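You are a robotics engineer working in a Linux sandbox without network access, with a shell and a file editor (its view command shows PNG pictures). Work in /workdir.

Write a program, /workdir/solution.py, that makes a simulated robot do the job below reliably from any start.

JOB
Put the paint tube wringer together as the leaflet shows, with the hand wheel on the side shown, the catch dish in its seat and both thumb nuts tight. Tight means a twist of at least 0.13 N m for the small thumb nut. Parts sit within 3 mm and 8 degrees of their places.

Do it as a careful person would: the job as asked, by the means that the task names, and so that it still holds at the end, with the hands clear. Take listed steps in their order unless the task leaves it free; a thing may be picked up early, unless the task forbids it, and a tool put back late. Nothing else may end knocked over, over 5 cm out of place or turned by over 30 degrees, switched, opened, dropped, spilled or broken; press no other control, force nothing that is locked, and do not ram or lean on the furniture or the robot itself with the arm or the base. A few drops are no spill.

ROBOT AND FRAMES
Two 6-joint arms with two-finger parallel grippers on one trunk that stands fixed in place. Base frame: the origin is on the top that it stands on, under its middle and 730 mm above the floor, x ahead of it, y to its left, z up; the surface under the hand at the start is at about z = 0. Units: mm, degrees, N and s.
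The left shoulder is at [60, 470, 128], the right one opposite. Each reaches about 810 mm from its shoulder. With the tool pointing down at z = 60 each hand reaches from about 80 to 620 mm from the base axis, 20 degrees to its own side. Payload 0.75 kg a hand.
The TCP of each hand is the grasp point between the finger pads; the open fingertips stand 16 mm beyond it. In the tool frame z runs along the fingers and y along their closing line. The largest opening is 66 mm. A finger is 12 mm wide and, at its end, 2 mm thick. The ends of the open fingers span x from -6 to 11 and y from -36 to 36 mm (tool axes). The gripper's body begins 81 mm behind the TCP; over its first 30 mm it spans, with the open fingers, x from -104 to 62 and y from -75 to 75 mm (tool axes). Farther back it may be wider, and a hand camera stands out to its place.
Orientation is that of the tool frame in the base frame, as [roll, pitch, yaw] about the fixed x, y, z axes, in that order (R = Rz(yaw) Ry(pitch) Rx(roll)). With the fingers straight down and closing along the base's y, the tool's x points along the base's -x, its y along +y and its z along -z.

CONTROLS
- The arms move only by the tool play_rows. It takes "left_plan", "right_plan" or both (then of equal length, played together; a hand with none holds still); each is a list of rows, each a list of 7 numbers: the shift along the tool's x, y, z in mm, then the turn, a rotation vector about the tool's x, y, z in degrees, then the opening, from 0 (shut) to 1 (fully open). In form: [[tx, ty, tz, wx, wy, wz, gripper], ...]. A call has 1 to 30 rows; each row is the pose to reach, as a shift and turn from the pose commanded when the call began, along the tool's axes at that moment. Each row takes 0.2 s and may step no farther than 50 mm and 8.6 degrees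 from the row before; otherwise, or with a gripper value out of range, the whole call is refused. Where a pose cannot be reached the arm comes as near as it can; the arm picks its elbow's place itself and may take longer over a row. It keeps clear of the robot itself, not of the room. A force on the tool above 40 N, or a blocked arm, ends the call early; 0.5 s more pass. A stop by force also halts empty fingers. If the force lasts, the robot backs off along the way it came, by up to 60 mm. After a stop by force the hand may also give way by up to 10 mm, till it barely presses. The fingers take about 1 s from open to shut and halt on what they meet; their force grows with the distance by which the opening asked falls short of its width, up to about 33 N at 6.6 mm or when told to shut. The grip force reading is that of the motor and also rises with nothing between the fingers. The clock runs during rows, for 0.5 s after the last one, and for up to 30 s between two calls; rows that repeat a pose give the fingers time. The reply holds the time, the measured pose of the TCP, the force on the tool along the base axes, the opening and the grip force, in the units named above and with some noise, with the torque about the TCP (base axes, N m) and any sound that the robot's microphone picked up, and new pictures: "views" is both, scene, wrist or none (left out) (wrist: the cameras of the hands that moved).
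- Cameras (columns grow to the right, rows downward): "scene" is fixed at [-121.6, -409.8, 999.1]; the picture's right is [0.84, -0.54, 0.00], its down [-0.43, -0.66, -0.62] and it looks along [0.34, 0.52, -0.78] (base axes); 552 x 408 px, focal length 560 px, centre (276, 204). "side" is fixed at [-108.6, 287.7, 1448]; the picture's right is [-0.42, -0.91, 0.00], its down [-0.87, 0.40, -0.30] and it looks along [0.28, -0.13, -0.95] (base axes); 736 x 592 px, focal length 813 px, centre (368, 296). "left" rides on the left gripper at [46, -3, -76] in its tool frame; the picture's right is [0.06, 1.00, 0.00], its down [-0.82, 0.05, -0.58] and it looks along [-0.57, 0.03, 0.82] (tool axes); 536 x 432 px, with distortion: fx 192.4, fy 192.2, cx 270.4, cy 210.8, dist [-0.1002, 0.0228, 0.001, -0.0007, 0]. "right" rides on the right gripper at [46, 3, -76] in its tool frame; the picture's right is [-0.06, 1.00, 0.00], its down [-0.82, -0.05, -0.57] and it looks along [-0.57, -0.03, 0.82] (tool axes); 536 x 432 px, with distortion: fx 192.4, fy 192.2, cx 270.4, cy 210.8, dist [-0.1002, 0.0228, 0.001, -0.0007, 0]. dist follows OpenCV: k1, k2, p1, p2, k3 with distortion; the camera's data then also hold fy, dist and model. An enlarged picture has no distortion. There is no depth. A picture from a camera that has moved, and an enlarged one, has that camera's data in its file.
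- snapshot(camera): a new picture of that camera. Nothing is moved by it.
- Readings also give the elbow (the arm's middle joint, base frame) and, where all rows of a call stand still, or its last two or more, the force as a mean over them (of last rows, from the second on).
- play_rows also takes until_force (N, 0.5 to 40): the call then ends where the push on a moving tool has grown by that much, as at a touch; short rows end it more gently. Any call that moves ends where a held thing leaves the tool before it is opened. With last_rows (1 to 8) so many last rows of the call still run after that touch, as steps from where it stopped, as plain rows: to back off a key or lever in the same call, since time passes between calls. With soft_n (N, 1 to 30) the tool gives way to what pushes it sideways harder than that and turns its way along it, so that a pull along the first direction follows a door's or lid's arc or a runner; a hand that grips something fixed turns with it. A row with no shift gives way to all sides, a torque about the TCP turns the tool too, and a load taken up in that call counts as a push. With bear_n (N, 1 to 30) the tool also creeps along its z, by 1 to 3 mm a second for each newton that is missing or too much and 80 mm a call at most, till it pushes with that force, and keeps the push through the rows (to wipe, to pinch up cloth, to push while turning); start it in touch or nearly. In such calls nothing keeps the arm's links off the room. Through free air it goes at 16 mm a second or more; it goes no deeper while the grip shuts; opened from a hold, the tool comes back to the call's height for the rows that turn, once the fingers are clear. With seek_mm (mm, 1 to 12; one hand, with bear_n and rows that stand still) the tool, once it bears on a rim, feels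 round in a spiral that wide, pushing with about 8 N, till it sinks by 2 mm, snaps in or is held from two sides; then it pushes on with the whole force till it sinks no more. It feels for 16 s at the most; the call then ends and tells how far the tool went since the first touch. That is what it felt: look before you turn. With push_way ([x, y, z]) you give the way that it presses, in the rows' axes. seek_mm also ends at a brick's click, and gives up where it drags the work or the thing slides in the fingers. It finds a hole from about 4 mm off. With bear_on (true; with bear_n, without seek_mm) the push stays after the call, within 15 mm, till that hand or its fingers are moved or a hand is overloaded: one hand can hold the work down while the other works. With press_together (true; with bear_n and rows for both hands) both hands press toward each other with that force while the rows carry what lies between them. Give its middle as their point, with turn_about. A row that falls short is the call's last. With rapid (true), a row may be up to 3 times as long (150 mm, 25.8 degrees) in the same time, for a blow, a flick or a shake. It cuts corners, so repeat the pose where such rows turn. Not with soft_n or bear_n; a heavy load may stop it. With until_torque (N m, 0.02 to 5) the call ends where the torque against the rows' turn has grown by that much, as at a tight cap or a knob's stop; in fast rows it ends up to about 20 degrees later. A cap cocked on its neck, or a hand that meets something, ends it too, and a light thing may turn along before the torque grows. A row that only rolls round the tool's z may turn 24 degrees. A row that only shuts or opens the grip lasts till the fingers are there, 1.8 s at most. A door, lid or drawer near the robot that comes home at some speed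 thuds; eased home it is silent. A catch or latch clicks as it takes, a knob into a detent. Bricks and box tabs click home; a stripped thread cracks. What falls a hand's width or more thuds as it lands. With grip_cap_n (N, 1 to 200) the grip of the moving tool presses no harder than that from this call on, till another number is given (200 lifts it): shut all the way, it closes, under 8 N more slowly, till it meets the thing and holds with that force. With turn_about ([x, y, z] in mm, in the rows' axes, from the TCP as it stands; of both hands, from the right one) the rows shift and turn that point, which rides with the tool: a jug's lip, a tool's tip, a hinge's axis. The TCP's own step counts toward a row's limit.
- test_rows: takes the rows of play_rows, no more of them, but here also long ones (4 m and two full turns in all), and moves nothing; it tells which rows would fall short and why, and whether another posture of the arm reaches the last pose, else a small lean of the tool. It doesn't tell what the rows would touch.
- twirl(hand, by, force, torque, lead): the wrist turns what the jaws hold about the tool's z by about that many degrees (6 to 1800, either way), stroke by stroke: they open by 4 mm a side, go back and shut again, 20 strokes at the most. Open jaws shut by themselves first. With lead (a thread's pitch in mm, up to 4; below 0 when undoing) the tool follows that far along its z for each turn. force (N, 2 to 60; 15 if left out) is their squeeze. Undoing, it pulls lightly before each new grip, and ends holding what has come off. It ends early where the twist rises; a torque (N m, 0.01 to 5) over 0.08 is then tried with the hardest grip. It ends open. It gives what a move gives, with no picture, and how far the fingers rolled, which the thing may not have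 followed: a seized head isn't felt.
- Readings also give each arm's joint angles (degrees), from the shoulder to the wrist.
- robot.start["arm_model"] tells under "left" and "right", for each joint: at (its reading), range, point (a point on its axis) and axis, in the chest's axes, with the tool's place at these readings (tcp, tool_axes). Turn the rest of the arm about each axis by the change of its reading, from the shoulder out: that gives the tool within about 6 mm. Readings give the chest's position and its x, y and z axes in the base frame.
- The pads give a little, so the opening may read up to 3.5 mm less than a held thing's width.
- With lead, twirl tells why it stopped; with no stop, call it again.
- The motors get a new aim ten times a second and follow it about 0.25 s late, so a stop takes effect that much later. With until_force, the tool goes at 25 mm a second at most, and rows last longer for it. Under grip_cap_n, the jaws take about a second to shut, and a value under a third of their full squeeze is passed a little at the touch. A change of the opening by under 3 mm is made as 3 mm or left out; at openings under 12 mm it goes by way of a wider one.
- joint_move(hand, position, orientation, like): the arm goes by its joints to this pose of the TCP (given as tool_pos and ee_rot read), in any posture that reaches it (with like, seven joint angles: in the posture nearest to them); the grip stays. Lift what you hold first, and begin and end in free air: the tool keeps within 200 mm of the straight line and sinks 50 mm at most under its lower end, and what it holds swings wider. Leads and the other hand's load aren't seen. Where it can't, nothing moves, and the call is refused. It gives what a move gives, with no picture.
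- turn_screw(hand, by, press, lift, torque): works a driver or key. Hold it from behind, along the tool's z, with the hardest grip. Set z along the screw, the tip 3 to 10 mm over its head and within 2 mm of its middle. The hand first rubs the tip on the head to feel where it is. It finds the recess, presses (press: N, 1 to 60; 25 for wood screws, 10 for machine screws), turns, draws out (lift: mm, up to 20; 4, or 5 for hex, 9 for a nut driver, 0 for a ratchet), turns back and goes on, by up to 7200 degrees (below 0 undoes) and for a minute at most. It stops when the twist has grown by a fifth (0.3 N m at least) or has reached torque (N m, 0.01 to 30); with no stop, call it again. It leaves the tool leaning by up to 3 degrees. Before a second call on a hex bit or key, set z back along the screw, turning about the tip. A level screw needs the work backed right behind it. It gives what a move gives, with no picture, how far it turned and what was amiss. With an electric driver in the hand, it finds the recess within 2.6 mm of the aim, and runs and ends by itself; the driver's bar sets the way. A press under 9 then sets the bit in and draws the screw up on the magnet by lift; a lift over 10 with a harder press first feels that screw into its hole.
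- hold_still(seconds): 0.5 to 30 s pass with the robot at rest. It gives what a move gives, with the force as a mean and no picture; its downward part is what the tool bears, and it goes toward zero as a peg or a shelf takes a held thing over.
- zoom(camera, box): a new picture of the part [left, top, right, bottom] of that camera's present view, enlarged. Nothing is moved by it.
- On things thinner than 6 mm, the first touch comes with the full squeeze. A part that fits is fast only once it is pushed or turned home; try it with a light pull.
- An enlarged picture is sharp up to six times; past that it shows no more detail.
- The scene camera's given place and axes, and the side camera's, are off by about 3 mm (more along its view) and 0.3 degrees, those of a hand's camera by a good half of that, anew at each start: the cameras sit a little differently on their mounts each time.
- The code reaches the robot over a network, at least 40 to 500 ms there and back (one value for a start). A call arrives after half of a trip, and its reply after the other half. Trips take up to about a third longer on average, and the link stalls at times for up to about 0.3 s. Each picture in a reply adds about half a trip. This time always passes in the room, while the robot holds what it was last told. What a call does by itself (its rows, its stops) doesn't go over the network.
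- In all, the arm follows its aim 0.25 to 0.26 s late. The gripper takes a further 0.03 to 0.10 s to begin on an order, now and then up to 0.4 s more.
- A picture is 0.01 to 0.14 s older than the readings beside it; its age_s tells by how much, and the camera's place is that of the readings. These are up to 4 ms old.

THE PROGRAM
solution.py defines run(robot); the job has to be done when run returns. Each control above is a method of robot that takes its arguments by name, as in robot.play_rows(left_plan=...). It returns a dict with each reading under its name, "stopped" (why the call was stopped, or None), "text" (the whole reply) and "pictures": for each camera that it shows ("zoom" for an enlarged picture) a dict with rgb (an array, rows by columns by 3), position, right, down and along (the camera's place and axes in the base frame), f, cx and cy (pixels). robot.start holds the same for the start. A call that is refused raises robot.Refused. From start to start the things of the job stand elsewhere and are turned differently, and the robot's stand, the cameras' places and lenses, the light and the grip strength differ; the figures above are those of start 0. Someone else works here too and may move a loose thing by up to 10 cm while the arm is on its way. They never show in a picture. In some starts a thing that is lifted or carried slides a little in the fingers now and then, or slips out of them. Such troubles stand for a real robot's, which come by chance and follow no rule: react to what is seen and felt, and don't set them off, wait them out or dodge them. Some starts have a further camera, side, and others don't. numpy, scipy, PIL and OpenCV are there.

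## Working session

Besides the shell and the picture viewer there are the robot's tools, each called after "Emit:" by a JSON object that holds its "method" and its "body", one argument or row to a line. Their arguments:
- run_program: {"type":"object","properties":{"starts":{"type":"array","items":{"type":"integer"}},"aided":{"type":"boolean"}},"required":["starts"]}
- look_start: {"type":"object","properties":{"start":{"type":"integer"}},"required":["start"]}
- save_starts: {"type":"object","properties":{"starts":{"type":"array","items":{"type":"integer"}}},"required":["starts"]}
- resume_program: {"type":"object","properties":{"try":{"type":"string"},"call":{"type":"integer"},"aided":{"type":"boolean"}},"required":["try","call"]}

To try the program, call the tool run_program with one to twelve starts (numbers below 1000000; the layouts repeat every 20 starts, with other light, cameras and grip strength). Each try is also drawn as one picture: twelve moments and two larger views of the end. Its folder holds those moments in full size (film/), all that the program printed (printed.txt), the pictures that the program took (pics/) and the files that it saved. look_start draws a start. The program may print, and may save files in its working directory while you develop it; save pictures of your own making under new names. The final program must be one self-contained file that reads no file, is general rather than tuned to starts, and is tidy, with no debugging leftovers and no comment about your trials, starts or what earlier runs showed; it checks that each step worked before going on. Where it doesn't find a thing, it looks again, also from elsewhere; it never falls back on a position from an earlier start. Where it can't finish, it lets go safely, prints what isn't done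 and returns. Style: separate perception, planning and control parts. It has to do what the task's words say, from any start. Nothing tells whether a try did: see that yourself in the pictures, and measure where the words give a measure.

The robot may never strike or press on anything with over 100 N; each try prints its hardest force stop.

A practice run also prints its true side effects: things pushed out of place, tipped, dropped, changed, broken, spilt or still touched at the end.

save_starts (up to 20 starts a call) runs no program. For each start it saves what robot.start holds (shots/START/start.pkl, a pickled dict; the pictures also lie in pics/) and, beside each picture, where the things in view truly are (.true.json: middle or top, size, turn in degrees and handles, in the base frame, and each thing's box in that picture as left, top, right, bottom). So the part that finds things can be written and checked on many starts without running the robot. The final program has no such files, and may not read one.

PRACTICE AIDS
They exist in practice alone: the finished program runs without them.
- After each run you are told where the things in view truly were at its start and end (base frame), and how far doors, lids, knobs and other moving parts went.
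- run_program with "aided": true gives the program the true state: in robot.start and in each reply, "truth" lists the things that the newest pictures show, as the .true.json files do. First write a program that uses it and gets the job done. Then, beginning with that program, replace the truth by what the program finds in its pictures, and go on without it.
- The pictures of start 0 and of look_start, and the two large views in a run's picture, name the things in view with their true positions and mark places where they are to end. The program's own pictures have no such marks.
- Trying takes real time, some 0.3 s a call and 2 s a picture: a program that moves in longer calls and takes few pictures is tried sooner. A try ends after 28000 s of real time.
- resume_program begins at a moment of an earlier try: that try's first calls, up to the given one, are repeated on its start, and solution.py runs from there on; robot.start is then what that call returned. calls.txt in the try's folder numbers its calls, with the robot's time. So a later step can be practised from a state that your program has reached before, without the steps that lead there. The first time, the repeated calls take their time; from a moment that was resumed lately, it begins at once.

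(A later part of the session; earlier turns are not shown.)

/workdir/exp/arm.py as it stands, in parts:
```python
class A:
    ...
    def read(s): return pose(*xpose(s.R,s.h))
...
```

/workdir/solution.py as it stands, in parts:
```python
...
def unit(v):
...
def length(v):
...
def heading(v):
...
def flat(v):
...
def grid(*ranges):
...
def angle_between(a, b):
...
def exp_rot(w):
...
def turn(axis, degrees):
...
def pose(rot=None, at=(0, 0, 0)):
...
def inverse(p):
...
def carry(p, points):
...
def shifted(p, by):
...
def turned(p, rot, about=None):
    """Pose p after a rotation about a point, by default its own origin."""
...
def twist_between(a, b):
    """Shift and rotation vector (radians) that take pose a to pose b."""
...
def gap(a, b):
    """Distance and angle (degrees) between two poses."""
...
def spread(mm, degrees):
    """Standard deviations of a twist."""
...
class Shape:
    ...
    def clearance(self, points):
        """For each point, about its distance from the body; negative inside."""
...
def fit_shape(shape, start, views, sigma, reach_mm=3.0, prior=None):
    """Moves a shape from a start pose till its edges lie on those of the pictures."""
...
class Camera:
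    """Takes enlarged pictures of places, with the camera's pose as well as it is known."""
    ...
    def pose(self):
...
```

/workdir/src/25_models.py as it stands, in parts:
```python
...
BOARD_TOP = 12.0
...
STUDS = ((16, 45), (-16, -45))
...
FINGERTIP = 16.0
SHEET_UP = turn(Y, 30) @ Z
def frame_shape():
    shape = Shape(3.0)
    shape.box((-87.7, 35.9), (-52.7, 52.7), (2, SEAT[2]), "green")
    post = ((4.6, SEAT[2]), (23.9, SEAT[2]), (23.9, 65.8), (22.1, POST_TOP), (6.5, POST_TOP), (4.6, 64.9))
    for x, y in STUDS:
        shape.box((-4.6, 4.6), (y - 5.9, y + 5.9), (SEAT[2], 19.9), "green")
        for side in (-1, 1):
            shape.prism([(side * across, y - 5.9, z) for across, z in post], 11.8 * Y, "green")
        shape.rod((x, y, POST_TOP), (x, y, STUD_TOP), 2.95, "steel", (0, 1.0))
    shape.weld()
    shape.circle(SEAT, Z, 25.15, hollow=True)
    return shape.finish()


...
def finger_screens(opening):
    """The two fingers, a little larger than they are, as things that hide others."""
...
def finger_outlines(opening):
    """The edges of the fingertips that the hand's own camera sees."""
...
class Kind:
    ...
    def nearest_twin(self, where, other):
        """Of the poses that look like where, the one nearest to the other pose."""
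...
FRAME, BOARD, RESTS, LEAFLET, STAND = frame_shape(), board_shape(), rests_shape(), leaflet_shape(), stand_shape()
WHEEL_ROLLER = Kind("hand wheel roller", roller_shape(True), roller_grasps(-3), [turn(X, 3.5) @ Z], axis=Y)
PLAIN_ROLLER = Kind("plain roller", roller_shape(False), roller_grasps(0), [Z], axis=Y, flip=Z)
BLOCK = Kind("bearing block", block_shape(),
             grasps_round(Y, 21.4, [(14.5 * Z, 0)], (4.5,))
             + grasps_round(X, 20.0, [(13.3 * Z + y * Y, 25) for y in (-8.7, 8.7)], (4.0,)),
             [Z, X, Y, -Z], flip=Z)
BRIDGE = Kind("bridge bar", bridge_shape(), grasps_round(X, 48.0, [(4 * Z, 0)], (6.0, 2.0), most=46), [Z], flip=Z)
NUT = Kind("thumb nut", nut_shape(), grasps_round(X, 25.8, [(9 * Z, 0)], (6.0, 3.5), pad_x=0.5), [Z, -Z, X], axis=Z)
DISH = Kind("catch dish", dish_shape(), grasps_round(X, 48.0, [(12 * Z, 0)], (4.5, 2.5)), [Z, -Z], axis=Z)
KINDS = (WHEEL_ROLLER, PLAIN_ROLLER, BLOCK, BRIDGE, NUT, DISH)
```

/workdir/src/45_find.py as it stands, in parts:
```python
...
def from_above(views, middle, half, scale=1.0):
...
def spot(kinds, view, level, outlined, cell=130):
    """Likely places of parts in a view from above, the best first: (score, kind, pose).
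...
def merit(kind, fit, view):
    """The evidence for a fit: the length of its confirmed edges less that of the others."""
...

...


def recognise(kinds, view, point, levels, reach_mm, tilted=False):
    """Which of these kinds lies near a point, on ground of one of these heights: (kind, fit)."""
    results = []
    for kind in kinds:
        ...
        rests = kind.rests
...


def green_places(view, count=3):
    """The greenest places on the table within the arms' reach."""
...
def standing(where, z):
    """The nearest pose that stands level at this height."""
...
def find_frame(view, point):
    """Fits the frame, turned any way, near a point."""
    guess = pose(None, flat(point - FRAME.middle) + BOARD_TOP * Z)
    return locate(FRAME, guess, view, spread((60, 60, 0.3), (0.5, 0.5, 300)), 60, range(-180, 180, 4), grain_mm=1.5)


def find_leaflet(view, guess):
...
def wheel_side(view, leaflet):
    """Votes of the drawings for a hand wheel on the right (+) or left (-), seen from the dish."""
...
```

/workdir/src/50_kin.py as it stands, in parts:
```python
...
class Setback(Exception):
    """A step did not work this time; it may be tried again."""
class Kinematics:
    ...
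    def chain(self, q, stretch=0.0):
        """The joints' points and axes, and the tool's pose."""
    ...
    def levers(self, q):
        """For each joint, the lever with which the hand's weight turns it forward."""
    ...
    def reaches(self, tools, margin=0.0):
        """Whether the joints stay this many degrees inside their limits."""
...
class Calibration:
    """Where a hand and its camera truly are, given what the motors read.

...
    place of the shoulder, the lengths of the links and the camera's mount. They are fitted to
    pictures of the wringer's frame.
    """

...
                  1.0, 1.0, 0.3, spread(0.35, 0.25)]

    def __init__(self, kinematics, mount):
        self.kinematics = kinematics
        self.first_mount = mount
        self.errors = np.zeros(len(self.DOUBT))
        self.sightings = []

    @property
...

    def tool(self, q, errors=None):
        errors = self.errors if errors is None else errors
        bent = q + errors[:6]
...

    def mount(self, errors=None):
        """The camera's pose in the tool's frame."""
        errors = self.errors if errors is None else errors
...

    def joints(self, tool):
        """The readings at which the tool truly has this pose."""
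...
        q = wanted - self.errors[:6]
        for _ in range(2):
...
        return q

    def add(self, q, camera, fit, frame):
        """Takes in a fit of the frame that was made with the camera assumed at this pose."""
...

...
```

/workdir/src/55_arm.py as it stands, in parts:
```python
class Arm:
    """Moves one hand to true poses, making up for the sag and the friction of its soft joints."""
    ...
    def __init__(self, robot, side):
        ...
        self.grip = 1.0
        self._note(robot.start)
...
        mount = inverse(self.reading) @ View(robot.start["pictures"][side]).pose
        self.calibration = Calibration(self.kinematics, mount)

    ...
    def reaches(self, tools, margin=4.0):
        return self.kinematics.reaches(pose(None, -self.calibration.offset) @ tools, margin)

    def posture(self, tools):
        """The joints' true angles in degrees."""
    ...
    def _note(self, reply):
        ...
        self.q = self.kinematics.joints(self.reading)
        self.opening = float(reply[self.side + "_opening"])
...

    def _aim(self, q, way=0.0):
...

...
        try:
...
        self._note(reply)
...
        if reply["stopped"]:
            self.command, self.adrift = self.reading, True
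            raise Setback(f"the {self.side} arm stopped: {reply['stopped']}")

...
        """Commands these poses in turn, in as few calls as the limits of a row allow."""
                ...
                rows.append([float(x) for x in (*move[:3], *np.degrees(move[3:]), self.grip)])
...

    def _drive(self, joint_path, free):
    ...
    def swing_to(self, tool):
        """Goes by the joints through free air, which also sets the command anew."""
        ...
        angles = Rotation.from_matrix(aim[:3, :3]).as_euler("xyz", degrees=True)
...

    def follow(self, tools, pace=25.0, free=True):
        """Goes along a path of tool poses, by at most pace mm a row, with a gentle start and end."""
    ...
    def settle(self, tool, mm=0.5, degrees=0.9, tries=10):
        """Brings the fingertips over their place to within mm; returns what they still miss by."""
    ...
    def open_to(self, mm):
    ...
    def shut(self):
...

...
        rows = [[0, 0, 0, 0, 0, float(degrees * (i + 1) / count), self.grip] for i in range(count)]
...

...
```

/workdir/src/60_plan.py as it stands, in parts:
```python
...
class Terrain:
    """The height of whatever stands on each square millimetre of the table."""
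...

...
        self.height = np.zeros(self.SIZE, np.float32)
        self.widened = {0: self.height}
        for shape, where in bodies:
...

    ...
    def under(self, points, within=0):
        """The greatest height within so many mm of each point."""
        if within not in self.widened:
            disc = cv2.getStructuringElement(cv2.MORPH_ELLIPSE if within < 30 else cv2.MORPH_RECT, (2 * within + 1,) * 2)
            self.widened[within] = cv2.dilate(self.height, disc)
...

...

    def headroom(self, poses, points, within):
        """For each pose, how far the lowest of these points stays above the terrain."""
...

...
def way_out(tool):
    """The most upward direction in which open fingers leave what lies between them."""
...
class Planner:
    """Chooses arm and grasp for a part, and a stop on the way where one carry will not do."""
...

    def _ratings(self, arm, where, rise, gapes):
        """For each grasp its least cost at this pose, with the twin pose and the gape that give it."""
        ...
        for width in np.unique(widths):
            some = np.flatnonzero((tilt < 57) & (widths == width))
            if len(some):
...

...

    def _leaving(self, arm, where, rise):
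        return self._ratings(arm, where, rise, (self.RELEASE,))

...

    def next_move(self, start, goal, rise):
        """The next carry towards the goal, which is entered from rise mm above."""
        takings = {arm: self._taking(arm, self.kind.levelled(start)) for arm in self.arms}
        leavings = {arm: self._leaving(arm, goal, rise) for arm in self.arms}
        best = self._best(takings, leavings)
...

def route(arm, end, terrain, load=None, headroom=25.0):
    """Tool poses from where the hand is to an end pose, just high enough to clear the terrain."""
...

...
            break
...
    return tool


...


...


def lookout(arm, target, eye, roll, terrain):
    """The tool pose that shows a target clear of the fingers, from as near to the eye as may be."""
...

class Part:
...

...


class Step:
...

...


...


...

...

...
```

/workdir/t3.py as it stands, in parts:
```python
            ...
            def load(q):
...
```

View /workdir/v/a.png

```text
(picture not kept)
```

```bash
cd /workdir
python3 - <<'EOF'
p='src/25_models.py'; s=open(p).read()
s=s.replace("POST_TOP, STUD_TOP, BRIDGE_TOP = 66.0, 88.0, 74.0","POST_TOP, STUD_TOP, BRIDGE_TOP = 68.0, 88.1, 76.0")
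s=s.replace("SEAT = np.array([-57.1, 0, 9.8])","SEAT = np.array([-57.1, 0, 11.8])")
s=s.replace("(-52.7, 52.7), (0, SEAT[2]), \"green\")","(-52.7, 52.7), (2, SEAT[2]), \"green\")")
s=s.replace("(23.9, 63.8)","(23.9, 65.8)").replace("(4.6, 62.9)","(4.6, 64.9)").replace("(SEAT[2], 17.9)","(SEAT[2], 19.9)").replace("STUD_TOP - 1.9","STUD_TOP")
open(p,'w').write(s)

p='src/50_kin.py'; s=open(p).read()
old=s[s.index("    The errors are the joints' zeros"):s.index("    def add(self, q, camera")]
new='''    The errors are the joints' zeros, the bending of four joints under the hand's weight, the
    place of the shoulder, the lengths of the links and the camera's mount. They are fitted to
    pictures of the wringer's frame.
    """

    DOUBT = np.r_[np.radians([2.5] * 6), np.radians([0.5 / 300, 0.5 / 300, 0.8 / 80, 0.5 / 80]), 10.0, 10.0, 5.0,
                  1.0, 1.0, 0.3, spread(0.35, 0.25)]

    def __init__(self, kinematics, mount):
        self.kinematics = kinematics
        self.first_mount = mount
        self.errors = np.zeros(len(self.DOUBT))
        self.sightings = []

    @property
    def offset(self):
        """The error of the shoulder's place."""
        return self.errors[10:13]

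    def tool(self, q, errors=None):
        errors = self.errors if errors is None else errors
        bent = q + errors[:6]
        bent[1:5] += errors[6:10] * self.kinematics.levers(q)[1:5]
        return shifted(self.kinematics.chain(bent, errors[13:16])[2], errors[10:13])

    def mount(self, errors=None):
        """The camera's pose in the tool's frame."""
        errors = self.errors if errors is None else errors
        return shifted(turned(self.first_mount, exp_rot(errors[19:]), FINGERTIP * Z), errors[16:19])

    def joints(self, tool):
        """The readings at which the tool truly has this pose."""
        wanted = self.kinematics.joints(shifted(tool, -self.offset))
        q = wanted - self.errors[:6]
        for _ in range(2):
            q = q + wanted - self.kinematics.joints(shifted(self.tool(q), -self.offset))
        return q

'''
open(p,'w').write(s.replace(old,new))

p='src/55_arm.py'; s=open(p).read()
s=s.replace("self.calibration.errors[9:12]","self.calibration.offset")
s=s.replace('''        self.opening = float(reply[self.side + "_opening"])
''','''        self.opening = float(reply[self.side + "_opening"])
        self.twist = -float(np.dot(reply[self.side + "_wrist_torque"], rot[:, 2]))
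''')
s=s.replace('''    def _lose_command(self):
        self.command, self.adrift = self.reading, True
''','''    def _call(self, control, command, **arguments):
        """Makes a call that leaves this pose commanded, unless it is refused or stopped."""
        try:
            reply = control(**arguments)
        except self.robot.Refused as refusal:
            raise Setback(f"the {self.side} arm refused a move: {refusal}") from None
        self._note(reply)
        self.command = command
        if reply["stopped"]:
            self.command, self.adrift = self.reading, True
            raise Setback(f"the {self.side} arm stopped: {reply['stopped']}")
''')
s=s.replace('''            reply = self.robot.play_rows(**{self.side + "_plan": rows}, **options)
            self.command, steps = steps[len(rows) - 1], steps[len(rows):]
            self._note(reply)
            if reply["stopped"]:
                self._lose_command()
                raise Setback(f"the {self.side} arm stopped: {reply['stopped']}")
''','''            self._call(self.robot.play_rows, steps[len(rows) - 1], **{self.side + "_plan": rows})
            steps = steps[len(rows):]
''').replace("def _play(self, aims, **options):","def _play(self, aims):")
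s=s.replace('''        reply = self.robot.joint_move(hand=self.side, position=aim[:3, 3].tolist(), orientation=angles.tolist())
        self._note(reply)
        self.command, self.adrift = aim, False
        if reply["stopped"]:
            self._lose_command()
''','''        self._call(self.robot.joint_move, aim, hand=self.side, position=aim[:3, 3].tolist(), orientation=angles.tolist())
        self.adrift = False
''')
s=s.replace('''        self.command = None           # the pose last commanded; None where it is not known
        self.adrift = True
        self._note(robot.start)
''','''        self._note(robot.start)
        self.command = self.reading   # the pose last commanded
        self.adrift = True            # whether that pose is known only roughly
''')
s=s[:s.index("    def roll(self")]+'''    def roll(self, degrees):
        """Rolls the tool about its z; returns the torque that then stands against a forward roll."""
        count = int(abs(degrees) / 23.8) + 1
        rows = [[0, 0, 0, 0, 0, float(degrees * (i + 1) / count), self.grip] for i in range(count)]
        self._call(self.robot.play_rows, self.command @ pose(turn(Z, degrees)), **{self.side + "_plan": rows + rows[-1:]})
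        return self.twist

    def roll_to(self, degrees):
        return self.roll(degrees - np.degrees(self.q[5]))
'''
open(p,'w').write(s)

p='src/60_plan.py'; s=open(p).read()
s=s.replace("cv2.getStructuringElement(cv2.MORPH_ELLIPSE, (2 * within + 1,) * 2)","cv2.getStructuringElement(cv2.MORPH_ELLIPSE if within < 30 else cv2.MORPH_RECT, (2 * within + 1,) * 2)")
s=s.replace('''    def headroom(self, poses''','''    def levels(self, point, radius):
        """The few heights on which a thing of this radius may lie at a point."""
        heights = self.under([point] + [point + turn(Z, a) @ (radius / 2 * X) for a in range(0, 360, 30)])
        return np.sort(heights)[np.r_[True, np.diff(np.sort(heights)) > 5]][:4]

    def headroom(self, poses''')
s+='''

class Part:
    def __init__(self, kind):
        self.kind = kind
        self.pose = None         # where it lies loose, if that is known
        self.place = None        # its pose in the frame once it is built in
        self.last_seen = None

    def lose(self, near=None):
        if near is not None or self.pose is not None:
            self.last_seen = self.kind.middle(self.pose) if near is None else near
        self.pose = None


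class Step:
    """A step of the leaflet: a part's pose in the frame, and how far above that its way in begins."""

    def __init__(self, kind, place, entry, proud=0.0):
        self.kind, self.place, self.entry = kind, place, entry
        self.proud = proud       # how far above its place the part stops when it is put on
        self.part = None
        self.done = False


def leaflet_steps(wheel_on_right):
    return ([Step(WHEEL_ROLLER, pose(turn(Z, 0 if wheel_on_right else 180), 24 * Z), 48),
             Step(PLAIN_ROLLER, pose(None, 44.2 * Z), 27.8)]
            + [Step(BLOCK, pose(None, (0, y, 48.2)), 19.8) for _, y in STUDS[::-1]]
            + [Step(BRIDGE, pose(None, POST_TOP * Z), STUD_TOP - POST_TOP + 1)]
            + [Step(NUT, pose(None, (x, y, BRIDGE_TOP)), STUD_TOP - BRIDGE_TOP + 1, 7.5) for x, y in STUDS[::-1]]
            + [Step(DISH, pose(None, SEAT - 4.3 * Z), 4.3)])


class World:
    """What is known of the things on the table."""

    def __init__(self, frame):
        self.frame = self.board = frame
        self.stand = pose()
        self.leaflets = [standing(frame @ pose(None, (140, y, 0)), 0) for y in (0, -90, 90)]      # till it is seen
        self.parts = [Part(step.kind) for step in leaflet_steps(True)]

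    def missing(self):
        return [part for part in self.parts if part.pose is None and part.place is None]

    def fixtures(self):
        return [(RESTS, self.board), (STAND, self.stand)] + [(LEAFLET, where) for where in self.leaflets]

    def built(self, frame=None, without=None):
        frame = self.frame if frame is None else frame
        return [(p.kind.shape, frame @ p.place) for p in self.parts if p.place is not None and p is not without]

    def loose(self, without=None):
        return [(p.kind.shape, p.pose) for p in self.parts if p.pose is not None and p is not without]

    def bodies(self, without=None):
        return self.fixtures() + [(FRAME, self.frame)] + self.built(without=without) + self.loose(without)

    def terrain(self, without=None):
        return Terrain([(BOARD, self.board)] + self.bodies(without))

    def grounded(self, kind, where):
        """The pose set down on the board or the table, if it nearly lies on it."""
        above = Terrain([(BOARD, self.board)]).headroom(where[None], kind.shape.filling, 0)[0]
        return shifted(where, -above * Z) if abs(above) < 5 else where
'''
s=s.replace('''    def __init__(self, bodies, under=None):
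        self.height = np.zeros(self.SIZE, np.float32) if under is None else under.height.copy()
''','''    def __init__(self, bodies):
        self.height = np.zeros(self.SIZE, np.float32)
''')
open(p,'w').write(s)

p='src/45_find.py'; s=open(p).read()
s=s.replace('''def recognise(kinds''','''def leads(kinds, views, middle, half, level, outlined):
    """Where parts of these kinds seem to lie in an area, the clearest first: (kind, point)."""
    sharp = from_above(views, middle, half, 1.6)
    fits = [(kind, fit_shape(kind.shape, where, [sharp], spread((10, 10, 6), (4, 4, 10)), 4))
            for _, kind, where in spot(kinds, from_above(views, middle, half), level, outlined)[:80]]
    rated = sorted(((merit(kind, fit, sharp), kind, fit) for kind, fit in fits), key=lambda entry: -entry[0])
    return [(kind, kind.middle(fit.pose)) for evidence, kind, fit in rated if evidence > 5]


def recognise(kinds''')
s=s.replace("45, range(-180, 180, 4)","60, range(-180, 180, 4)")
open(p,'w').write(s)
EOF
cat > src/70_scout.py <<'EOF'


# ======================================================================================
# The job: looking round
# ======================================================================================

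class Scout:
    """Moves the hands through free air and keeps the picture of the world up to date."""

    AREA = np.array([180, 260])          # half the size of what one look from above covers
    LOOK_ALIKES = ((WHEEL_ROLLER, PLAIN_ROLLER), (BLOCK, NUT), (BRIDGE,), (DISH,))
    SIGHTINGS = ((94, 0, 300, 0), (158, -45, 280, 70), (133, 10, 265, -20),      # distance, bearing, height, roll
                 (81, 35, 246, -90), (47, -30, 230, -150), (41, 0, 224, 120))

    def __init__(self, robot):
        self.arms = [Arm(robot, side) for side in ("left", "right")]
        self.cameras = {arm: Camera(robot, arm.side, arm) for arm in self.arms}
        self.fixed_cameras = [Camera(robot, name) for name in ("side", "scene") if name in robot.start["pictures"]]
        self.active = None               # the arm that is out of its parking place
        self.world = None

    @staticmethod
    def parking(arm, ahead=300, aside=450):
        return pose(turn(Y, 180), (ahead, np.sign(arm.kinematics.shoulder[1]) * aside, 220))

    def park(self):
        if self.active is not None:
            self.travel(self.active, self.parking(self.active))
            self.active = None

    def travel(self, arm, tool, load=None, headroom=30.0):
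        if self.active is not arm:
            self.park()
        self.active = arm
        arm.follow(route(arm, tool, self.world.terrain(), load, headroom), 35 if load is None else 22)

    def aim(self, target, eye, roll=None, arms=None):
        """Points a hand's camera at a target; returns that camera."""
        terrain, choices = self.world.terrain(), []
        for arm in arms or self.arms:
            cost, tool = lookout(arm, target, eye, heading(target - arm.kinematics.shoulder) if roll is None else roll, terrain)
            choices.append((cost - 50 * (arm is self.active), arm, tool))
        _, arm, tool = min(choices, key=lambda choice: choice[0])
        if tool is None:
            raise Setback("no hand can look there")
        self.travel(arm, tool, headroom=40)
        return self.cameras[arm]

    def prepare(self):
        """Finds the frame and measures both arms against it."""
        frame = self._seek_frame(self.fixed_cameras)
        for ahead, aside in ((300, 450), (400, 520), (230, 250), (300, 450)):
            for arm in self.arms:
                arm.swing_to(self.parking(arm, ahead, aside))
            if frame is None:
                frame = self._seek_frame(self.fixed_cameras + (list(self.cameras.values()) if aside < 300 else []))
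            if frame is not None and ahead == 300:
                break
        if frame is None:
            raise Setback("the frame is nowhere to be seen")
        self.world = World(frame)
        for arm in self.arms:
            self._measure_fingers(arm)
            self._measure_arm(arm)
        self.world.stand = pose(None, flat(np.mean([arm.calibration.offset for arm in self.arms], axis=0)))

    def _seek_frame(self, cameras):
        for camera in cameras:
            for point in green_places(camera.look(grid([150, 500], [-350, 400], [35]), 0)):
                view = camera.look([point], 110)
                fit = find_frame(view, point)
                if self.world is not None:
                    view.screens += self.world.built(fit.pose)
                fit = locate(FRAME, fit.pose, view, spread((10, 10, 0.5), (3, 3, 3)), 5, grain_mm=1.5)
                if fit.support > 0.6:
                    return standing(fit.pose, BOARD_TOP)
        return None

    def _measure_fingers(self, arm):
        """Corrects the camera's place on the hand by where it sees the fingertips."""
        outlines = finger_outlines(arm.opening)
        view = self.cameras[arm].look(carry(arm.tool, outlines.samples[:, :3]), 4)
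        view.pose, view.screens = arm.calibration.first_mount, []
        fit = locate(outlines, pose(), view, spread(4, 0.001), 6)
        if fit.support > 0.7:
            arm.calibration.first_mount = inverse(fit.pose) @ arm.calibration.first_mount

    def _measure_arm(self, arm):
        frame, calibration = self.world.frame, arm.calibration
        middle = carry(frame, FRAME.middle)
        homeward = unit(flat(arm.kinematics.shoulder - middle))
        for count, (distance, bearing, height, roll) in enumerate(self.SIGHTINGS * 2):
            if count >= len(self.SIGHTINGS) and len(calibration.sightings) >= 5:
                return
            eye = flat(middle) + distance * turn(Z, np.sign(homeward[1]) * bearing) @ homeward + height * Z
            rough = len(calibration.sightings) < 2
            view = self.aim(middle, eye, roll, [arm]).look(carry(frame, FRAME.hull), 40 if rough else 12)
            fit = locate(FRAME, frame, view, spread(15, 4), 60 if rough else 15, range(-8, 9, 2), grain_mm=1.5)
            if fit.support > 0.62:
                calibration.add(arm.q, view.pose, fit, frame)
        if len(calibration.sightings) < 3:
            raise Setback(f"the {arm.side} hand does not make out the frame")

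    def read_leaflet(self):
        """Finds the leaflet; returns whether it shows the hand wheel on the right."""
        guess, votes = self.world.leaflets[0], 0
        side = 1 if guess[1, 3] > 0 else -1
        sheet = carry(guess, [up * SHEET_UP + y * Y for up in (0, 305) for y in (-270, 270)])
        middle = carry(guess, 110 * SHEET_UP)
        hands = (self.aim(middle, middle + (-250, y, 370), 0) for y in (100 * side, -100 * side))
        for camera in itertools.chain(hands, self.fixed_cameras):
            view = camera.look(sheet, 0)
            fit = find_leaflet(view, guess)
            if fit.support > 0.7 and len(self.world.leaflets) > 1:
                self.world.leaflets = [standing(fit.pose, 0)]
            votes += wheel_side(view, fit.pose)
            if abs(votes) >= 2 and len(self.world.leaflets) == 1:
                break
        if not votes:
            raise Setback("the leaflet cannot be read")
        return votes > 0

    def search(self, wanted=KINDS, near=None, aside=(0, 0, 0)):
        """Looks from above, area after area, till no part of the wanted kinds is missing."""
        areas = [carry(self.world.board, (-20, y, 0)) for y in (220, -220)]
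        areas += [np.array([x, y, BOARD_TOP]) for x, y in ((150, 220), (150, -220), (480, 400), (480, -400))]
        if near is not None:
            areas = sorted(areas + [flat(near) + BOARD_TOP * Z], key=lambda middle: length(middle - near))
        for middle in areas:
            if any(part.kind in wanted for part in self.world.missing()):
                self._sweep(middle, middle + 400 * Z + aside)

    def _sweep(self, middle, eye):
        world, camera = self.world, self.aim(middle, eye)
        corners = grid([0, self.AREA[0]], [0, self.AREA[1]], [0])
        screens = world.fixtures() + world.built() + world.loose()
        views = [camera.look(middle + corners - corner, 5, screens) for corner in corners]
        kinds = [kind for kind in KINDS if any(part.kind is kind for part in world.missing())]
        outlined, tried = [(BOARD, world.board), (FRAME, world.frame)], []
        for kind, point in leads(kinds, views, middle, self.AREA + 20, Terrain(outlined[:1]).under, outlined):
            rivals = next(group for group in self.LOOK_ALIKES if kind in group)
            explained = any(shape.clearance(carry(inverse(where), [point]))[0] < 5 for shape, where in world.loose())
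            if explained or any(group is rivals and length(point - other) < 15 for group, other in tried):
                continue
            if len(tried) < 5 and any(part.kind in rivals for part in world.missing()) and not self.inspect(rivals, point):
                tried.append((rivals, point))

    def inspect(self, kinds, point):
        """Looks closely at a point and books the missing part that lies there, if any."""
        radius = max(kind.shape.radius for kind in kinds)
        levels = self.world.terrain().levels(point, radius)
        for aside in ((-50, 0, 0), (30, 100, 0), (0, -100, 0)):
            view = self.aim(point, point + (170 + 2 * radius) * Z + aside).look([point], radius + 15, self.world.bodies())
            found = [recognise(kinds, view, point, levels, 15)]
            if found[0][1].support < 0.8 - radius / 700:
                found.append(recognise(kinds, view, point, levels, 15, tilted=True))
            kind, fit = max(found, key=lambda result: merit(*result, view))
            if fit.support > 0.64 and merit(kind, fit, view) > 25:
                for part in [part for part in self.world.missing() if part.kind is kind][:1]:
                    part.pose = self.world.grounded(kind, fit.pose)
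                    return True
                return False
            if fit.support < 0.52:
                break
        return False

    def sight_loose(self, arm, part):
        """The pose of a loose part as the hand above it sees it."""
        kind, middle = part.kind, part.kind.middle(part.pose)
        view = self.cameras[arm].look(carry(part.pose, kind.shape.hull), 10, self.world.bodies(part))
        fits = [locate(kind.shape, part.pose, view, spread((6, 6, 3), (2, 2, 8)), 10, (-4, -2, 0, 2, 4))]
        if fits[0].support < 0.72:
            fits.append(recognise([kind], view, middle, [middle[2] - kind.height(part.pose[:3, :3])], 25)[1])
        fit = max(fits, key=lambda fit: merit(kind, fit, view))
        if fit.support < 0.6:
            part.lose()
            raise Setback(f"the {kind.name} is not where it was")
        return fit.pose

    def sight_held(self, arm, kind, hold):
        """The pose of a held part in the tool's frame."""
        view = self.cameras[arm].look(carry(arm.tool @ hold, kind.shape.hull), 6)
        view.pose, view.screens = arm.calibration.mount(), [(finger_screens(arm.opening), pose())]
        near = locate(kind.shape, hold, view, spread((3, 1, 3), (2, 6, 2)), 3, (-5, 0, 5), Y)
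        slid = locate(kind.shape, hold, view, spread((8, 1, 8), (4, 25, 4)), 10, range(-28, 29, 4), Y)
        fit = slid if slid.support > near.support + 0.04 else near
        if fit.support < 0.55:
            raise Setback(f"the {kind.name} has shifted in the fingers")
        return fit.pose

    def sight_frame(self, arm, screens=()):
        """The pose of the frame as the hand above it sees it. The world follows if it has moved."""
        world = self.world
        view = self.cameras[arm].look(carry(world.frame, FRAME.hull), 4, screens)
        others = view.screens

        def refined(guess):
            view.screens = others + world.built(guess)
            return locate(FRAME, guess, view, spread(1.5, (0.3, 0.3, 1)), 3)

        near = refined(world.frame)
        rough = locate(FRAME, world.frame, view, spread((30, 30, 1.5), (0.3, 0.3, 20)), 25, range(-15, 16, 3), grain_mm=1.2)
        moved = refined(rough.pose)
        fit = moved if moved.support > near.support + 0.02 else near
        if fit.support < 0.6 or fit.count < 40 or abs(fit.pose[2, 3] - BOARD_TOP) > 6:
            raise Setback("the frame is not where it was")
        if np.any(np.array(gap(standing(fit.pose, BOARD_TOP), world.frame)) > (2, 1)):
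            world.frame = standing(fit.pose, BOARD_TOP)
        return fit.pose

    def sight_built(self, arm, part, place, sigma):
        """The poses of the frame and of a part in it, the latter in the frame's axes."""
        shape = part.kind.shape
        frame = self.sight_frame(arm, [(shape, self.world.frame @ place)])
        view = self.cameras[arm].look(carry(frame @ place, shape.hull), 8, [(FRAME, frame)] + self.world.built(frame, part))
        fit = locate(shape, frame @ place, view, sigma, 5)
        if fit.support < 0.55:
            raise Setback(f"the {part.kind.name} is not in its place")
        return frame, inverse(frame) @ fit.pose

    def check_frame(self):
        """Makes sure where the frame stands."""
        middle = carry(self.world.frame, FRAME.middle)
        camera = self.aim(middle, middle + (-100, 0, 300))
        try:
            self.sight_frame(camera.arm)
        except Setback:
            frame = self._seek_frame([camera] + self.fixed_cameras)
            if frame is None:
                raise
            self.world.frame = frame
EOF
cat > src/80_job.py <<'EOF'


# ======================================================================================
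# The job: putting the wringer together
# ======================================================================================

class Job:
    ATTEMPTS = 9
    HOVER = 22.0                 # height over a part's way in from which the hand takes aim
    DITHER = ((0, 0), (0, 0), (0.7, 0.5), (-0.7, -0.5), (0.7, -0.7), (-0.7, 0.7))
    ROLL_END = 166.0             # the strokes on a nut run between minus and plus this roll
    SEATED, TIGHT, FIRM = 0.1, 0.2, 0.28      # twists in N m: the nut bears, is tight with a margin, is left

    def __init__(self, robot):
        self.scout = Scout(robot)
        self.steps = leaflet_steps(True)
        self.load = None         # the part in the hand, with its move
        self.hold = None         # that part's pose in the tool's frame

    @property
    def world(self):
        return self.scout.world

    def work(self):
        self.scout.prepare()
        self.steps = leaflet_steps(self.scout.read_leaflet())
        self.scout.search()
        for step in self.steps:
            self.carry_out(step)

    def carry_out(self, step):
        for attempt in range(self.ATTEMPTS):
            try:
                if attempt:
                    self.free_hand()
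                    self.look_again(attempt)
                if step.part is None:
                    self.fetch(step, attempt)
                if step.kind is NUT:
                    self.tighten(step)
                step.done = True
                return
            except Setback as setback:
                print(f"{step.kind.name}: {setback}")
        raise Setback(f"the {step.kind.name} could not be fitted")

    def look_again(self, attempt):
        """After a setback, checks the frame and, if setbacks go on, all loose parts."""
        self.scout.check_frame()
        if attempt % 3 == 0:
            for part in self.world.parts:
                part.lose()
            self.scout.search()

    def choose(self, step, attempt):
        """The loose part for a step. Parts that have gone missing are looked for first."""
        aside = turn(Z, 130 * attempt) @ X * (90 if attempt > 1 else 0)
        for part in self.world.missing():
            if part.kind is step.kind or part.last_seen is not None:
                self.scout.search([part.kind], part.last_seen, aside)
        parts = [part for part in self.world.parts if part.kind is step.kind and part.pose is not None]
        if not parts:
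            raise Setback("it is nowhere to be seen")
        goal = self.world.frame @ step.place
        return min(parts, key=lambda part: part.pose[1, 3] - 2000 * (gap(part.pose, goal)[0] < 40))

    def fetch(self, step, attempt):
        """Brings a part to its place, by way of stops on the table if need be."""
        part = self.choose(step, attempt)
        for _ in range(5):
            miss = step.kind.miss(part.pose, self.world.frame @ shifted(step.place, step.proud / 2 * Z))
            if miss[0] < 2.5 + step.proud / 2 and miss[1] < 6:
                break
            move = self.take(part, step)
            if move.final:
                self.insert(move, step)
                break
            self.set_down(move.end)
        else:
            raise Setback("it cannot be turned the right way up")
        part.pose, part.place, step.part = None, shifted(step.place, step.proud * Z), part

    def take(self, part, step):
        kind, world = part.kind, self.world
        for _ in range(3):
            planner = Planner(self.scout.arms, world.terrain(part), kind)
            goal = world.frame @ shifted(step.place, step.proud * Z)
            move = planner.next_move(part.pose, goal, step.entry - step.proud + self.HOVER)
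            arm, out = move.arm, way_out(move.tool)
            self.scout.travel(arm, shifted(move.tool, Planner.STANDOFF * out))
            seen, planned = self.scout.sight_loose(arm, part), part.pose
            part.pose = world.grounded(kind, seen)
            if np.all(np.array(kind.miss(part.pose, planned)) < (5, 6)):
                break
        else:
            raise Setback("it does not lie still")
        tool = kind.nearest_twin(seen, move.start) @ move.grasp.tool
        arm.open_to(move.opening)
        arm.glide(shifted(tool, 16 * out))
        arm.settle(shifted(tool, 16 * out), 1.2, 2)
        arm.glide(tool, 5)
        arm.settle(tool, 0.6, 1.5, 6)
        part.lose()
        if gap(arm.tool, tool)[0] > 3.5:
            raise Setback("the fingers do not get round it")
        arm.shut()
        if not -3.5 < arm.opening - move.grasp.width < 1.5:
            raise Setback("the fingers have missed it")
        self.load, self.hold = (part, move), inverse(move.grasp.tool)
        arm.glide(shifted(tool, 22 * Z), 7)
        self.check_hold()
        return move

    def holds(self):
        return self.load is not None and self.load[1].arm.opening > 4

    def check_hold(self):
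        part, move = self.load
        if not self.holds():
            raise Setback("it has slipped out")
        self.hold = self.scout.sight_held(move.arm, part.kind, self.hold)

    def bring_over(self, where, height):
        part, move = self.load
        tool = shifted(where, height * Z) @ inverse(self.hold)
        self.scout.travel(move.arm, tool, carry(self.hold, part.kind.shape.filling), 15)

    def let_go(self, rise):
        part, move = self.load
        arm = move.arm
        arm.glide(arm.tool, free=False)
        part.lose(part.kind.middle(arm.tool @ self.hold))
        self.load = None
        arm.open_to(move.grasp.width + Planner.RELEASE)
        arm.glide(shifted(arm.tool, rise * way_out(arm.tool)), 7)
        arm.open_to(arm.WIDEST)

    def set_down(self, where):
        part, move = self.load
        self.bring_over(where, 20)
        move.arm.settle(shifted(where, 10 * Z) @ inverse(self.hold), 1.2, 2, 4)
        move.arm.glide(shifted(where, -3 * Z) @ inverse(self.hold), 3, free=False)
        self.let_go(Planner.STANDOFF)
        part.pose = where

    def insert(self, move, step):
        """Lowers the held part into its place, feeling that it goes in and seeing that it stays."""
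        arm, part = move.arm, self.load[0]
        place = shifted(inverse(self.world.frame) @ move.end, -step.proud * Z)
        self.bring_over(self.world.frame @ place, step.entry + self.HOVER)
        for dither in self.DITHER:
            self.check_hold()
            frame = self.scout.sight_frame(arm, [(part.kind.shape, arm.tool @ self.hold)])
            place = part.kind.nearest_twin(place, inverse(frame) @ arm.tool @ self.hold)
            tool = frame @ shifted(place, (*dither, 0)) @ inverse(self.hold)
            hover = shifted(tool, (step.entry + self.HOVER) * Z)
            if not arm.reaches(hover, -3.0) or angle_between(tool[:3, 2], (move.end @ move.grasp.tool)[:3, 2]) > 25:
                raise Setback("it has turned too far in the fingers")
            if gap(arm.tool, hover)[0] < 12 and self.lower(arm, tool, step):
                break
            arm.glide(hover, 5)
        else:
            raise Setback("it does not go in")
        self.let_go(max(Planner.STANDOFF, step.entry + 20))
        where = shifted(place, step.proud * Z)
        mm, degrees = part.kind.miss(self.scout.sight_built(arm, part, where, spread(1.5, 2))[1], where)
        if mm > 3 + step.proud / 5 or degrees > 7 + step.proud:
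            raise Setback("it has not stayed in its place")

    @staticmethod
    def lower(arm, tool, step):
        """Goes down to a tool pose in stages; returns False where the part catches on the way."""
        above = shifted(tool, (step.entry + 4) * Z)
        arm.glide(above, 6)
        arm.settle(above, 0.4)
        for height in [*np.arange(step.entry - 7, step.proud + 3, -14), step.proud - 3]:
            arm.glide(shifted(tool, height * Z), 2 if height > step.entry - 12 else 4, free=False)
            if arm.tool[2, 3] - tool[2, 3] > height + 4.8:
                arm.glide(shifted(tool, (height - 5) * Z), 2, free=False)
                if arm.tool[2, 3] - tool[2, 3] > height + 4.8:
                    return False
        return True

    def tighten(self, step):
        """Runs a nut down its stud stroke by stroke, then twists it tight by the wrist's torque."""
        stud = (self.world.frame @ step.place)[:3, 3]
        arm = min(self.scout.arms, key=lambda arm: length(stud - arm.kinematics.shoulder - arm.calibration.offset))
        self.scout.travel(arm, upright(arm, stud + 50 * Z, -self.ROLL_END + 6), headroom=20)
        arm.open_to(42)
        idle, seated = [], False
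        for _ in range(20):
            arm.roll_to(-self.ROLL_END - 4)
            idle.append(arm.roll(4))
            height = self.grip_nut(arm, step, 3.0 if seated else 1.0)
            if seated:
                twists = self.stroke(arm, 4, 56, np.median(idle), self.FIRM)
            else:
                span = 2 * self.ROLL_END - 2
                twists = self.stroke(arm, span if height > 2.8 else 23.5, span, np.median(idle), self.SEATED)
            arm.roll(-1)
            arm.glide(arm.tool, free=False)
            arm.open_to(42)
            if seated and np.mean(sorted(twists)[-2:]) > self.TIGHT:
                break
            seated = max(twists) > self.SEATED
        else:
            raise Setback("it does not come tight")
        arm.glide(upright(arm, arm.tool[:3, 3] + 30 * Z, arm.posture(arm.tool)[5]), 6)
        arm.open_to(arm.WIDEST)
        if height > 2.8:
            raise Setback("it binds above its seat")

    def grip_nut(self, arm, step, pad_x):
        """Shuts the upright hand on the nut on its stud; returns the nut's height over its seat."""
        try:
            frame, nut = self.scout.sight_built(arm, step.part, step.part.place, spread((0.15, 0.15, 4), 0.5))
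        except Setback:
            step.part.lose((self.world.frame @ step.place)[:3, 3])
            step.part.place, step.part = None, None
            raise
        height = float(np.clip(nut[2, 3] - step.place[2, 3], 0, step.entry))
        step.part.place = shifted(step.place, height * Z)
        tip = carry(frame @ step.part.place, 4.5 * Z)
        tool = upright(arm, tip + FINGERTIP * Z, arm.posture(arm.tool)[5]) @ pose(None, -pad_x * X)
        if arm.tool[2, 3] > tool[2, 3] + 8:
            arm.glide(tool, 5)
        arm.settle(tool, 0.6, 1.5)
        arm.shut()
        if abs(arm.opening - 24.8) > 2:
            raise Setback("the fingers have missed it")
        arm.glide(shifted(arm.tool, -1.5 * Z), free=False)
        return height

    @staticmethod
    def stroke(arm, step, span, idle, enough):
        """Rolls on in steps till the twist is enough or the nut slides; returns the twists felt."""
        width, twists = arm.opening, []
        for _ in range(int(span / step)):
            twists.append(arm.roll(step) - idle)
            if twists[-1] > enough:
                twists.append(arm.roll(0) - idle)
            if np.mean(twists[-2:]) > enough or arm.opening < width - 1.8:
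                break
        return twists

    def free_hand(self):
        """Puts back whatever the working hand still holds, opens it and lifts it clear."""
        arm = self.scout.active
        if arm is None:
            return
        if not self.holds():
            if self.load is not None:
                self.load[0].lose(arm.tool[:3, 3])
            self.load = None
            arm.glide(arm.tool, free=False)
            arm.open_to(arm.opening + 10)
        arm.glide(raised(arm, 40), 7)
        if arm.adrift:
            arm.swing_to(arm.tool)
        if self.load is not None:
            self.set_down(self.load[1].start)
        arm.open_to(arm.WIDEST)

    def finish(self):
        """Leaves the hands empty and clear, and tells what is not done."""
        for _ in range(3):
            try:
                if not all(step.done for step in self.steps):
                    self.free_hand()
                self.scout.park()
                break
            except Setback as setback:
                print(f"Clearing the hands: {setback}")
        left = [step.kind.name for step in self.steps if not step.done]
        print("Not done: " + ", ".join(left) if left else "The wringer is together and both nuts are tight.")


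def run(robot):
    job = Job(robot)
    try:
        job.work()
    except Setback as setback:
        print(f"Giving up: {setback}")
    job.finish()
EOF
python3 - <<'EOF'
p='src/60_plan.py'; s=open(p).read()
s=s.replace("def _ratings(self, arm, where, rise, gapes, lean=57):","def _ratings(self, arm, where, rise, gapes):").replace("(tilt < lean)","(tilt < 57)")
s=s.replace('''    def _leaving(self, arm, where, rise, lean=57):
        return self._ratings(arm, where, rise, (self.RELEASE,), lean)''','''    def _leaving(self, arm, where, rise):
        return self._ratings(arm, where, rise, (self.RELEASE,))''')
s=s.replace("def next_move(self, start, goal, rise, lean):","def next_move(self, start, goal, rise):").replace("self._leaving(arm, goal, rise, lean)","self._leaving(arm, goal, rise)")
s=s.replace('''def lookout(arm''','''def within_reach(arm, tool):
    """The tool pose, leaning outward about its fingertips as far as the arm's length asks for."""
    hinge = np.cross(flat(tool[:3, 3] - arm.kinematics.shoulder), Z)
    for _ in range(40):
        if arm.posture(tool)[2] > 16:
            break
        tool = turned(tool, turn(hinge, 0.5), carry(tool, FINGERTIP * Z))
    return tool


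def upright(arm, point, roll):
    """The tool pointing down at a point, with the wrist rolled to this angle."""
    tool = within_reach(arm, pose(turn(Y, 180), point))
    return tool @ pose(turn(Z, roll - arm.posture(tool)[5]))


def raised(arm, mm):
    return within_reach(arm, shifted(arm.tool, mm * way_out(arm.tool)))


def lookout(arm''')
open(p,'w').write(s)
EOF
cat > exp/dbg.py <<'EOF'


# ---------------------------------------------------------------- dev only
import pickle, time, sys, traceback
np.set_printoptions(precision=2,suppress=True,linewidth=200)
def tw(t): return f"{t[:3].round(1)} {np.degrees(t[3:]).round(1)}"
def show(p): return f"{p[:3,3].round(1)} {Rotation.from_matrix(p[:3,:3]).as_euler('xyz',degrees=True).round(0)}"
class D: rec=[]; log=None; t=0; calls=0; truth=None; n=0; job=None
def log(*a):
    if D.log is None: D.log=open('log.txt','w')
    _print(f"{D.calls:4d} {D.t:5.0f}",*a,file=D.log,flush=True)
_print=print
def print(*a): _print(*a); log('PRINT',*a)
NAMES={id(k.shape):k.name.split()[-2 if 'roller' in k.name or 'bar' in k.name else -1] for k in KINDS}; NAMES[id(FRAME)]='frame'; NAMES[id(LEAFLET)]='leaflet'; NAMES[id(RESTS)]='rests'; NAMES[id(STAND)]='stand'
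class Rec:
    def __init__(s,robot):
        s.r=robot; s.start=dict(robot.start); s.Refused=robot.Refused
        if NOSIDE: s.start['pictures']={k:v for k,v in s.start['pictures'].items() if k!='side'}
    def __getattr__(s,n):
        def f(**k):
            r=getattr(s.r,n)(**k); D.calls+=1; D.t=r.get('time',D.t); D.truth=r.get('truth',D.truth)
            extra=[l for l in r['text'].split('\n') if l and not l.startswith(('left','right','chest','time'))]
            if n not in('zoom','snapshot'):
                if extra: log('  !',n,' | '.join(extra)[:300])
                for h in ('left','right'):
                    if length(r[h+'_force'])>28: log('  ! force',h,r[h+'_force'])
            return r
        return f
_look=Camera.look
def look(self,*a,**k):
    v=_look(self,*a,**k); D.n+=1; v.n=D.n; v.tag=sys._getframe(1).f_code.co_name
    v.rec=dict(n=D.n,call=D.calls,tag=v.tag,f=v.f,centre=v.centre,pose=v.pose,tool=self.arm and self.arm.tool,opening=self.arm and self.arm.opening,fits=[],screens=[(NAMES.get(id(s)),w) for s,w in v.screens]); D.rec.append(v.rec)
    return v
Camera.look=look
def note(view,shape,guess,f):
    if hasattr(view,'rec'):
        view.rec['pose']=view.pose; view.rec['screens']=[(NAMES.get(id(s)),w) for s,w in view.screens]
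        view.rec['fits'].append((NAMES.get(id(shape)),guess,f.pose,f.support))
_locate=locate
def locate(shape,guess,view,*a,**k):
    f=_locate(shape,guess,view,*a,**k); note(view,shape,guess,f)
    log('     .',getattr(view,'n',''),getattr(view,'tag',''),NAMES.get(id(shape)),tw(twist_between(guess,f.pose)),f"{f.support:.2f} n{f.count}")
    return f
_recognise=recognise
def recognise(kinds,view,point,levels,*a,**k):
    t=time.time(); kind,f=_recognise(kinds,view,point,levels,*a,**k); note(view,kind.shape,pose(None,point),f)
    log('   rec',view.n,kind.name,k,point.round(),np.round(levels),'->',show(pose(f.pose[:3,:3],kind.middle(f.pose))),f"{f.support:.2f} m{merit(kind,f,view):.0f} {time.time()-t:.1f}s")
    return kind,f
_leads=leads
def leads(kinds,views,middle,*a):
    t=time.time(); r=_leads(kinds,views,middle,*a); log('  leads',views[0].n,middle.round(),len(r),[(NAMES[id(k.shape)],int(p[0]),int(p[1])) for k,p in r[:9]],f"{time.time()-t:.1f}s"); return r
def wrap_(cls,name,fmt,static=False):
    old=getattr(cls,name)
    def new(*a,**k):
        t=time.time(); t0=D.t; r=old(*a,**k); log(fmt(r,*a,**k),f"({D.t-t0:.0f}s/{time.time()-t:.1f})"); return r
    setattr(cls,name,staticmethod(new) if static else new)
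def tr(word): return [(t['centre'],t['yaw']) for t in D.truth or [] if word in t['name'] and t['centre'][2]>50]
wrap_(Planner,'next_move',lambda m,s,*a:f"== {s.kind.name} {m.arm.side} final={m.final} cost {m.cost:.0f} open {m.opening:.0f} {show(m.tool)} -> {show(m.end@m.grasp.tool)}")
wrap_(Arm,'settle',lambda r,s,tool,*a:f"    settle {tw(twist_between(tool,s.tool))} elbow {np.degrees(s.q[2]):.0f}")
wrap_(Arm,'shut',lambda r,s:f"    shut {s.opening}")
_glide=Arm.glide
def glide(s,tool,pace=10.0,free=True):
    _glide(s,tool,pace,free)
    if not free and pace<10: log(f"    push {tw(twist_between(tool,s.tool))}")
Arm.glide=glide
wrap_(Job,'lower',lambda r,arm,tool,step:f"   lower {r} {tw(twist_between(tool,arm.tool))}",True)
wrap_(Job,'stroke',lambda r,arm,step,span,idle,e:f"   stroke {step} idle {idle:.2f} {np.array(r)} open {arm.opening} {tr('nut')} {tr('frame')}",True)
wrap_(Job,'grip_nut',lambda r,s,arm,*a:f"   nut height {r:.1f} {arm.side}")
wrap_(Job,'carry_out',lambda r,s,step:f"DONE {step.kind.name} frame {show(s.world.frame)}")
wrap_(Scout,'_measure_arm',lambda r,s,arm:f"CAL {arm.side} {len(arm.calibration.sightings)} {(arm.calibration.errors/Calibration.DOUBT).round(1)} frame {show(s.world.frame)}")
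wrap_(Scout,'read_leaflet',lambda r,s:f"LEAFLET {r} {[show(l) for l in s.world.leaflets]}")
wrap_(Scout,'search',lambda r,s,*a:f"SEARCH missing {[p.kind.name for p in s.world.missing()]}")
_run=run
def run(robot):
    global NOSIDE
    NOSIDE=int(abs(robot.start['left_force'][0])*10)%2==0; log('noside',NOSIDE); t=time.time()
    try: _run(Rec(robot))
    except BaseException: log(traceback.format_exc()); raise
    finally: pickle.dump(D.rec,open('rec.pkl','wb')); log('real',round(time.time()-t))
EOF
cat src/*.py exp/dbg.py > solution.py && python3 -c "import solution" && echo ok; python3 -m pyflakes --version 2>&1 | head -1
```

```text
ok
python3.13: No module named pyflakes
```

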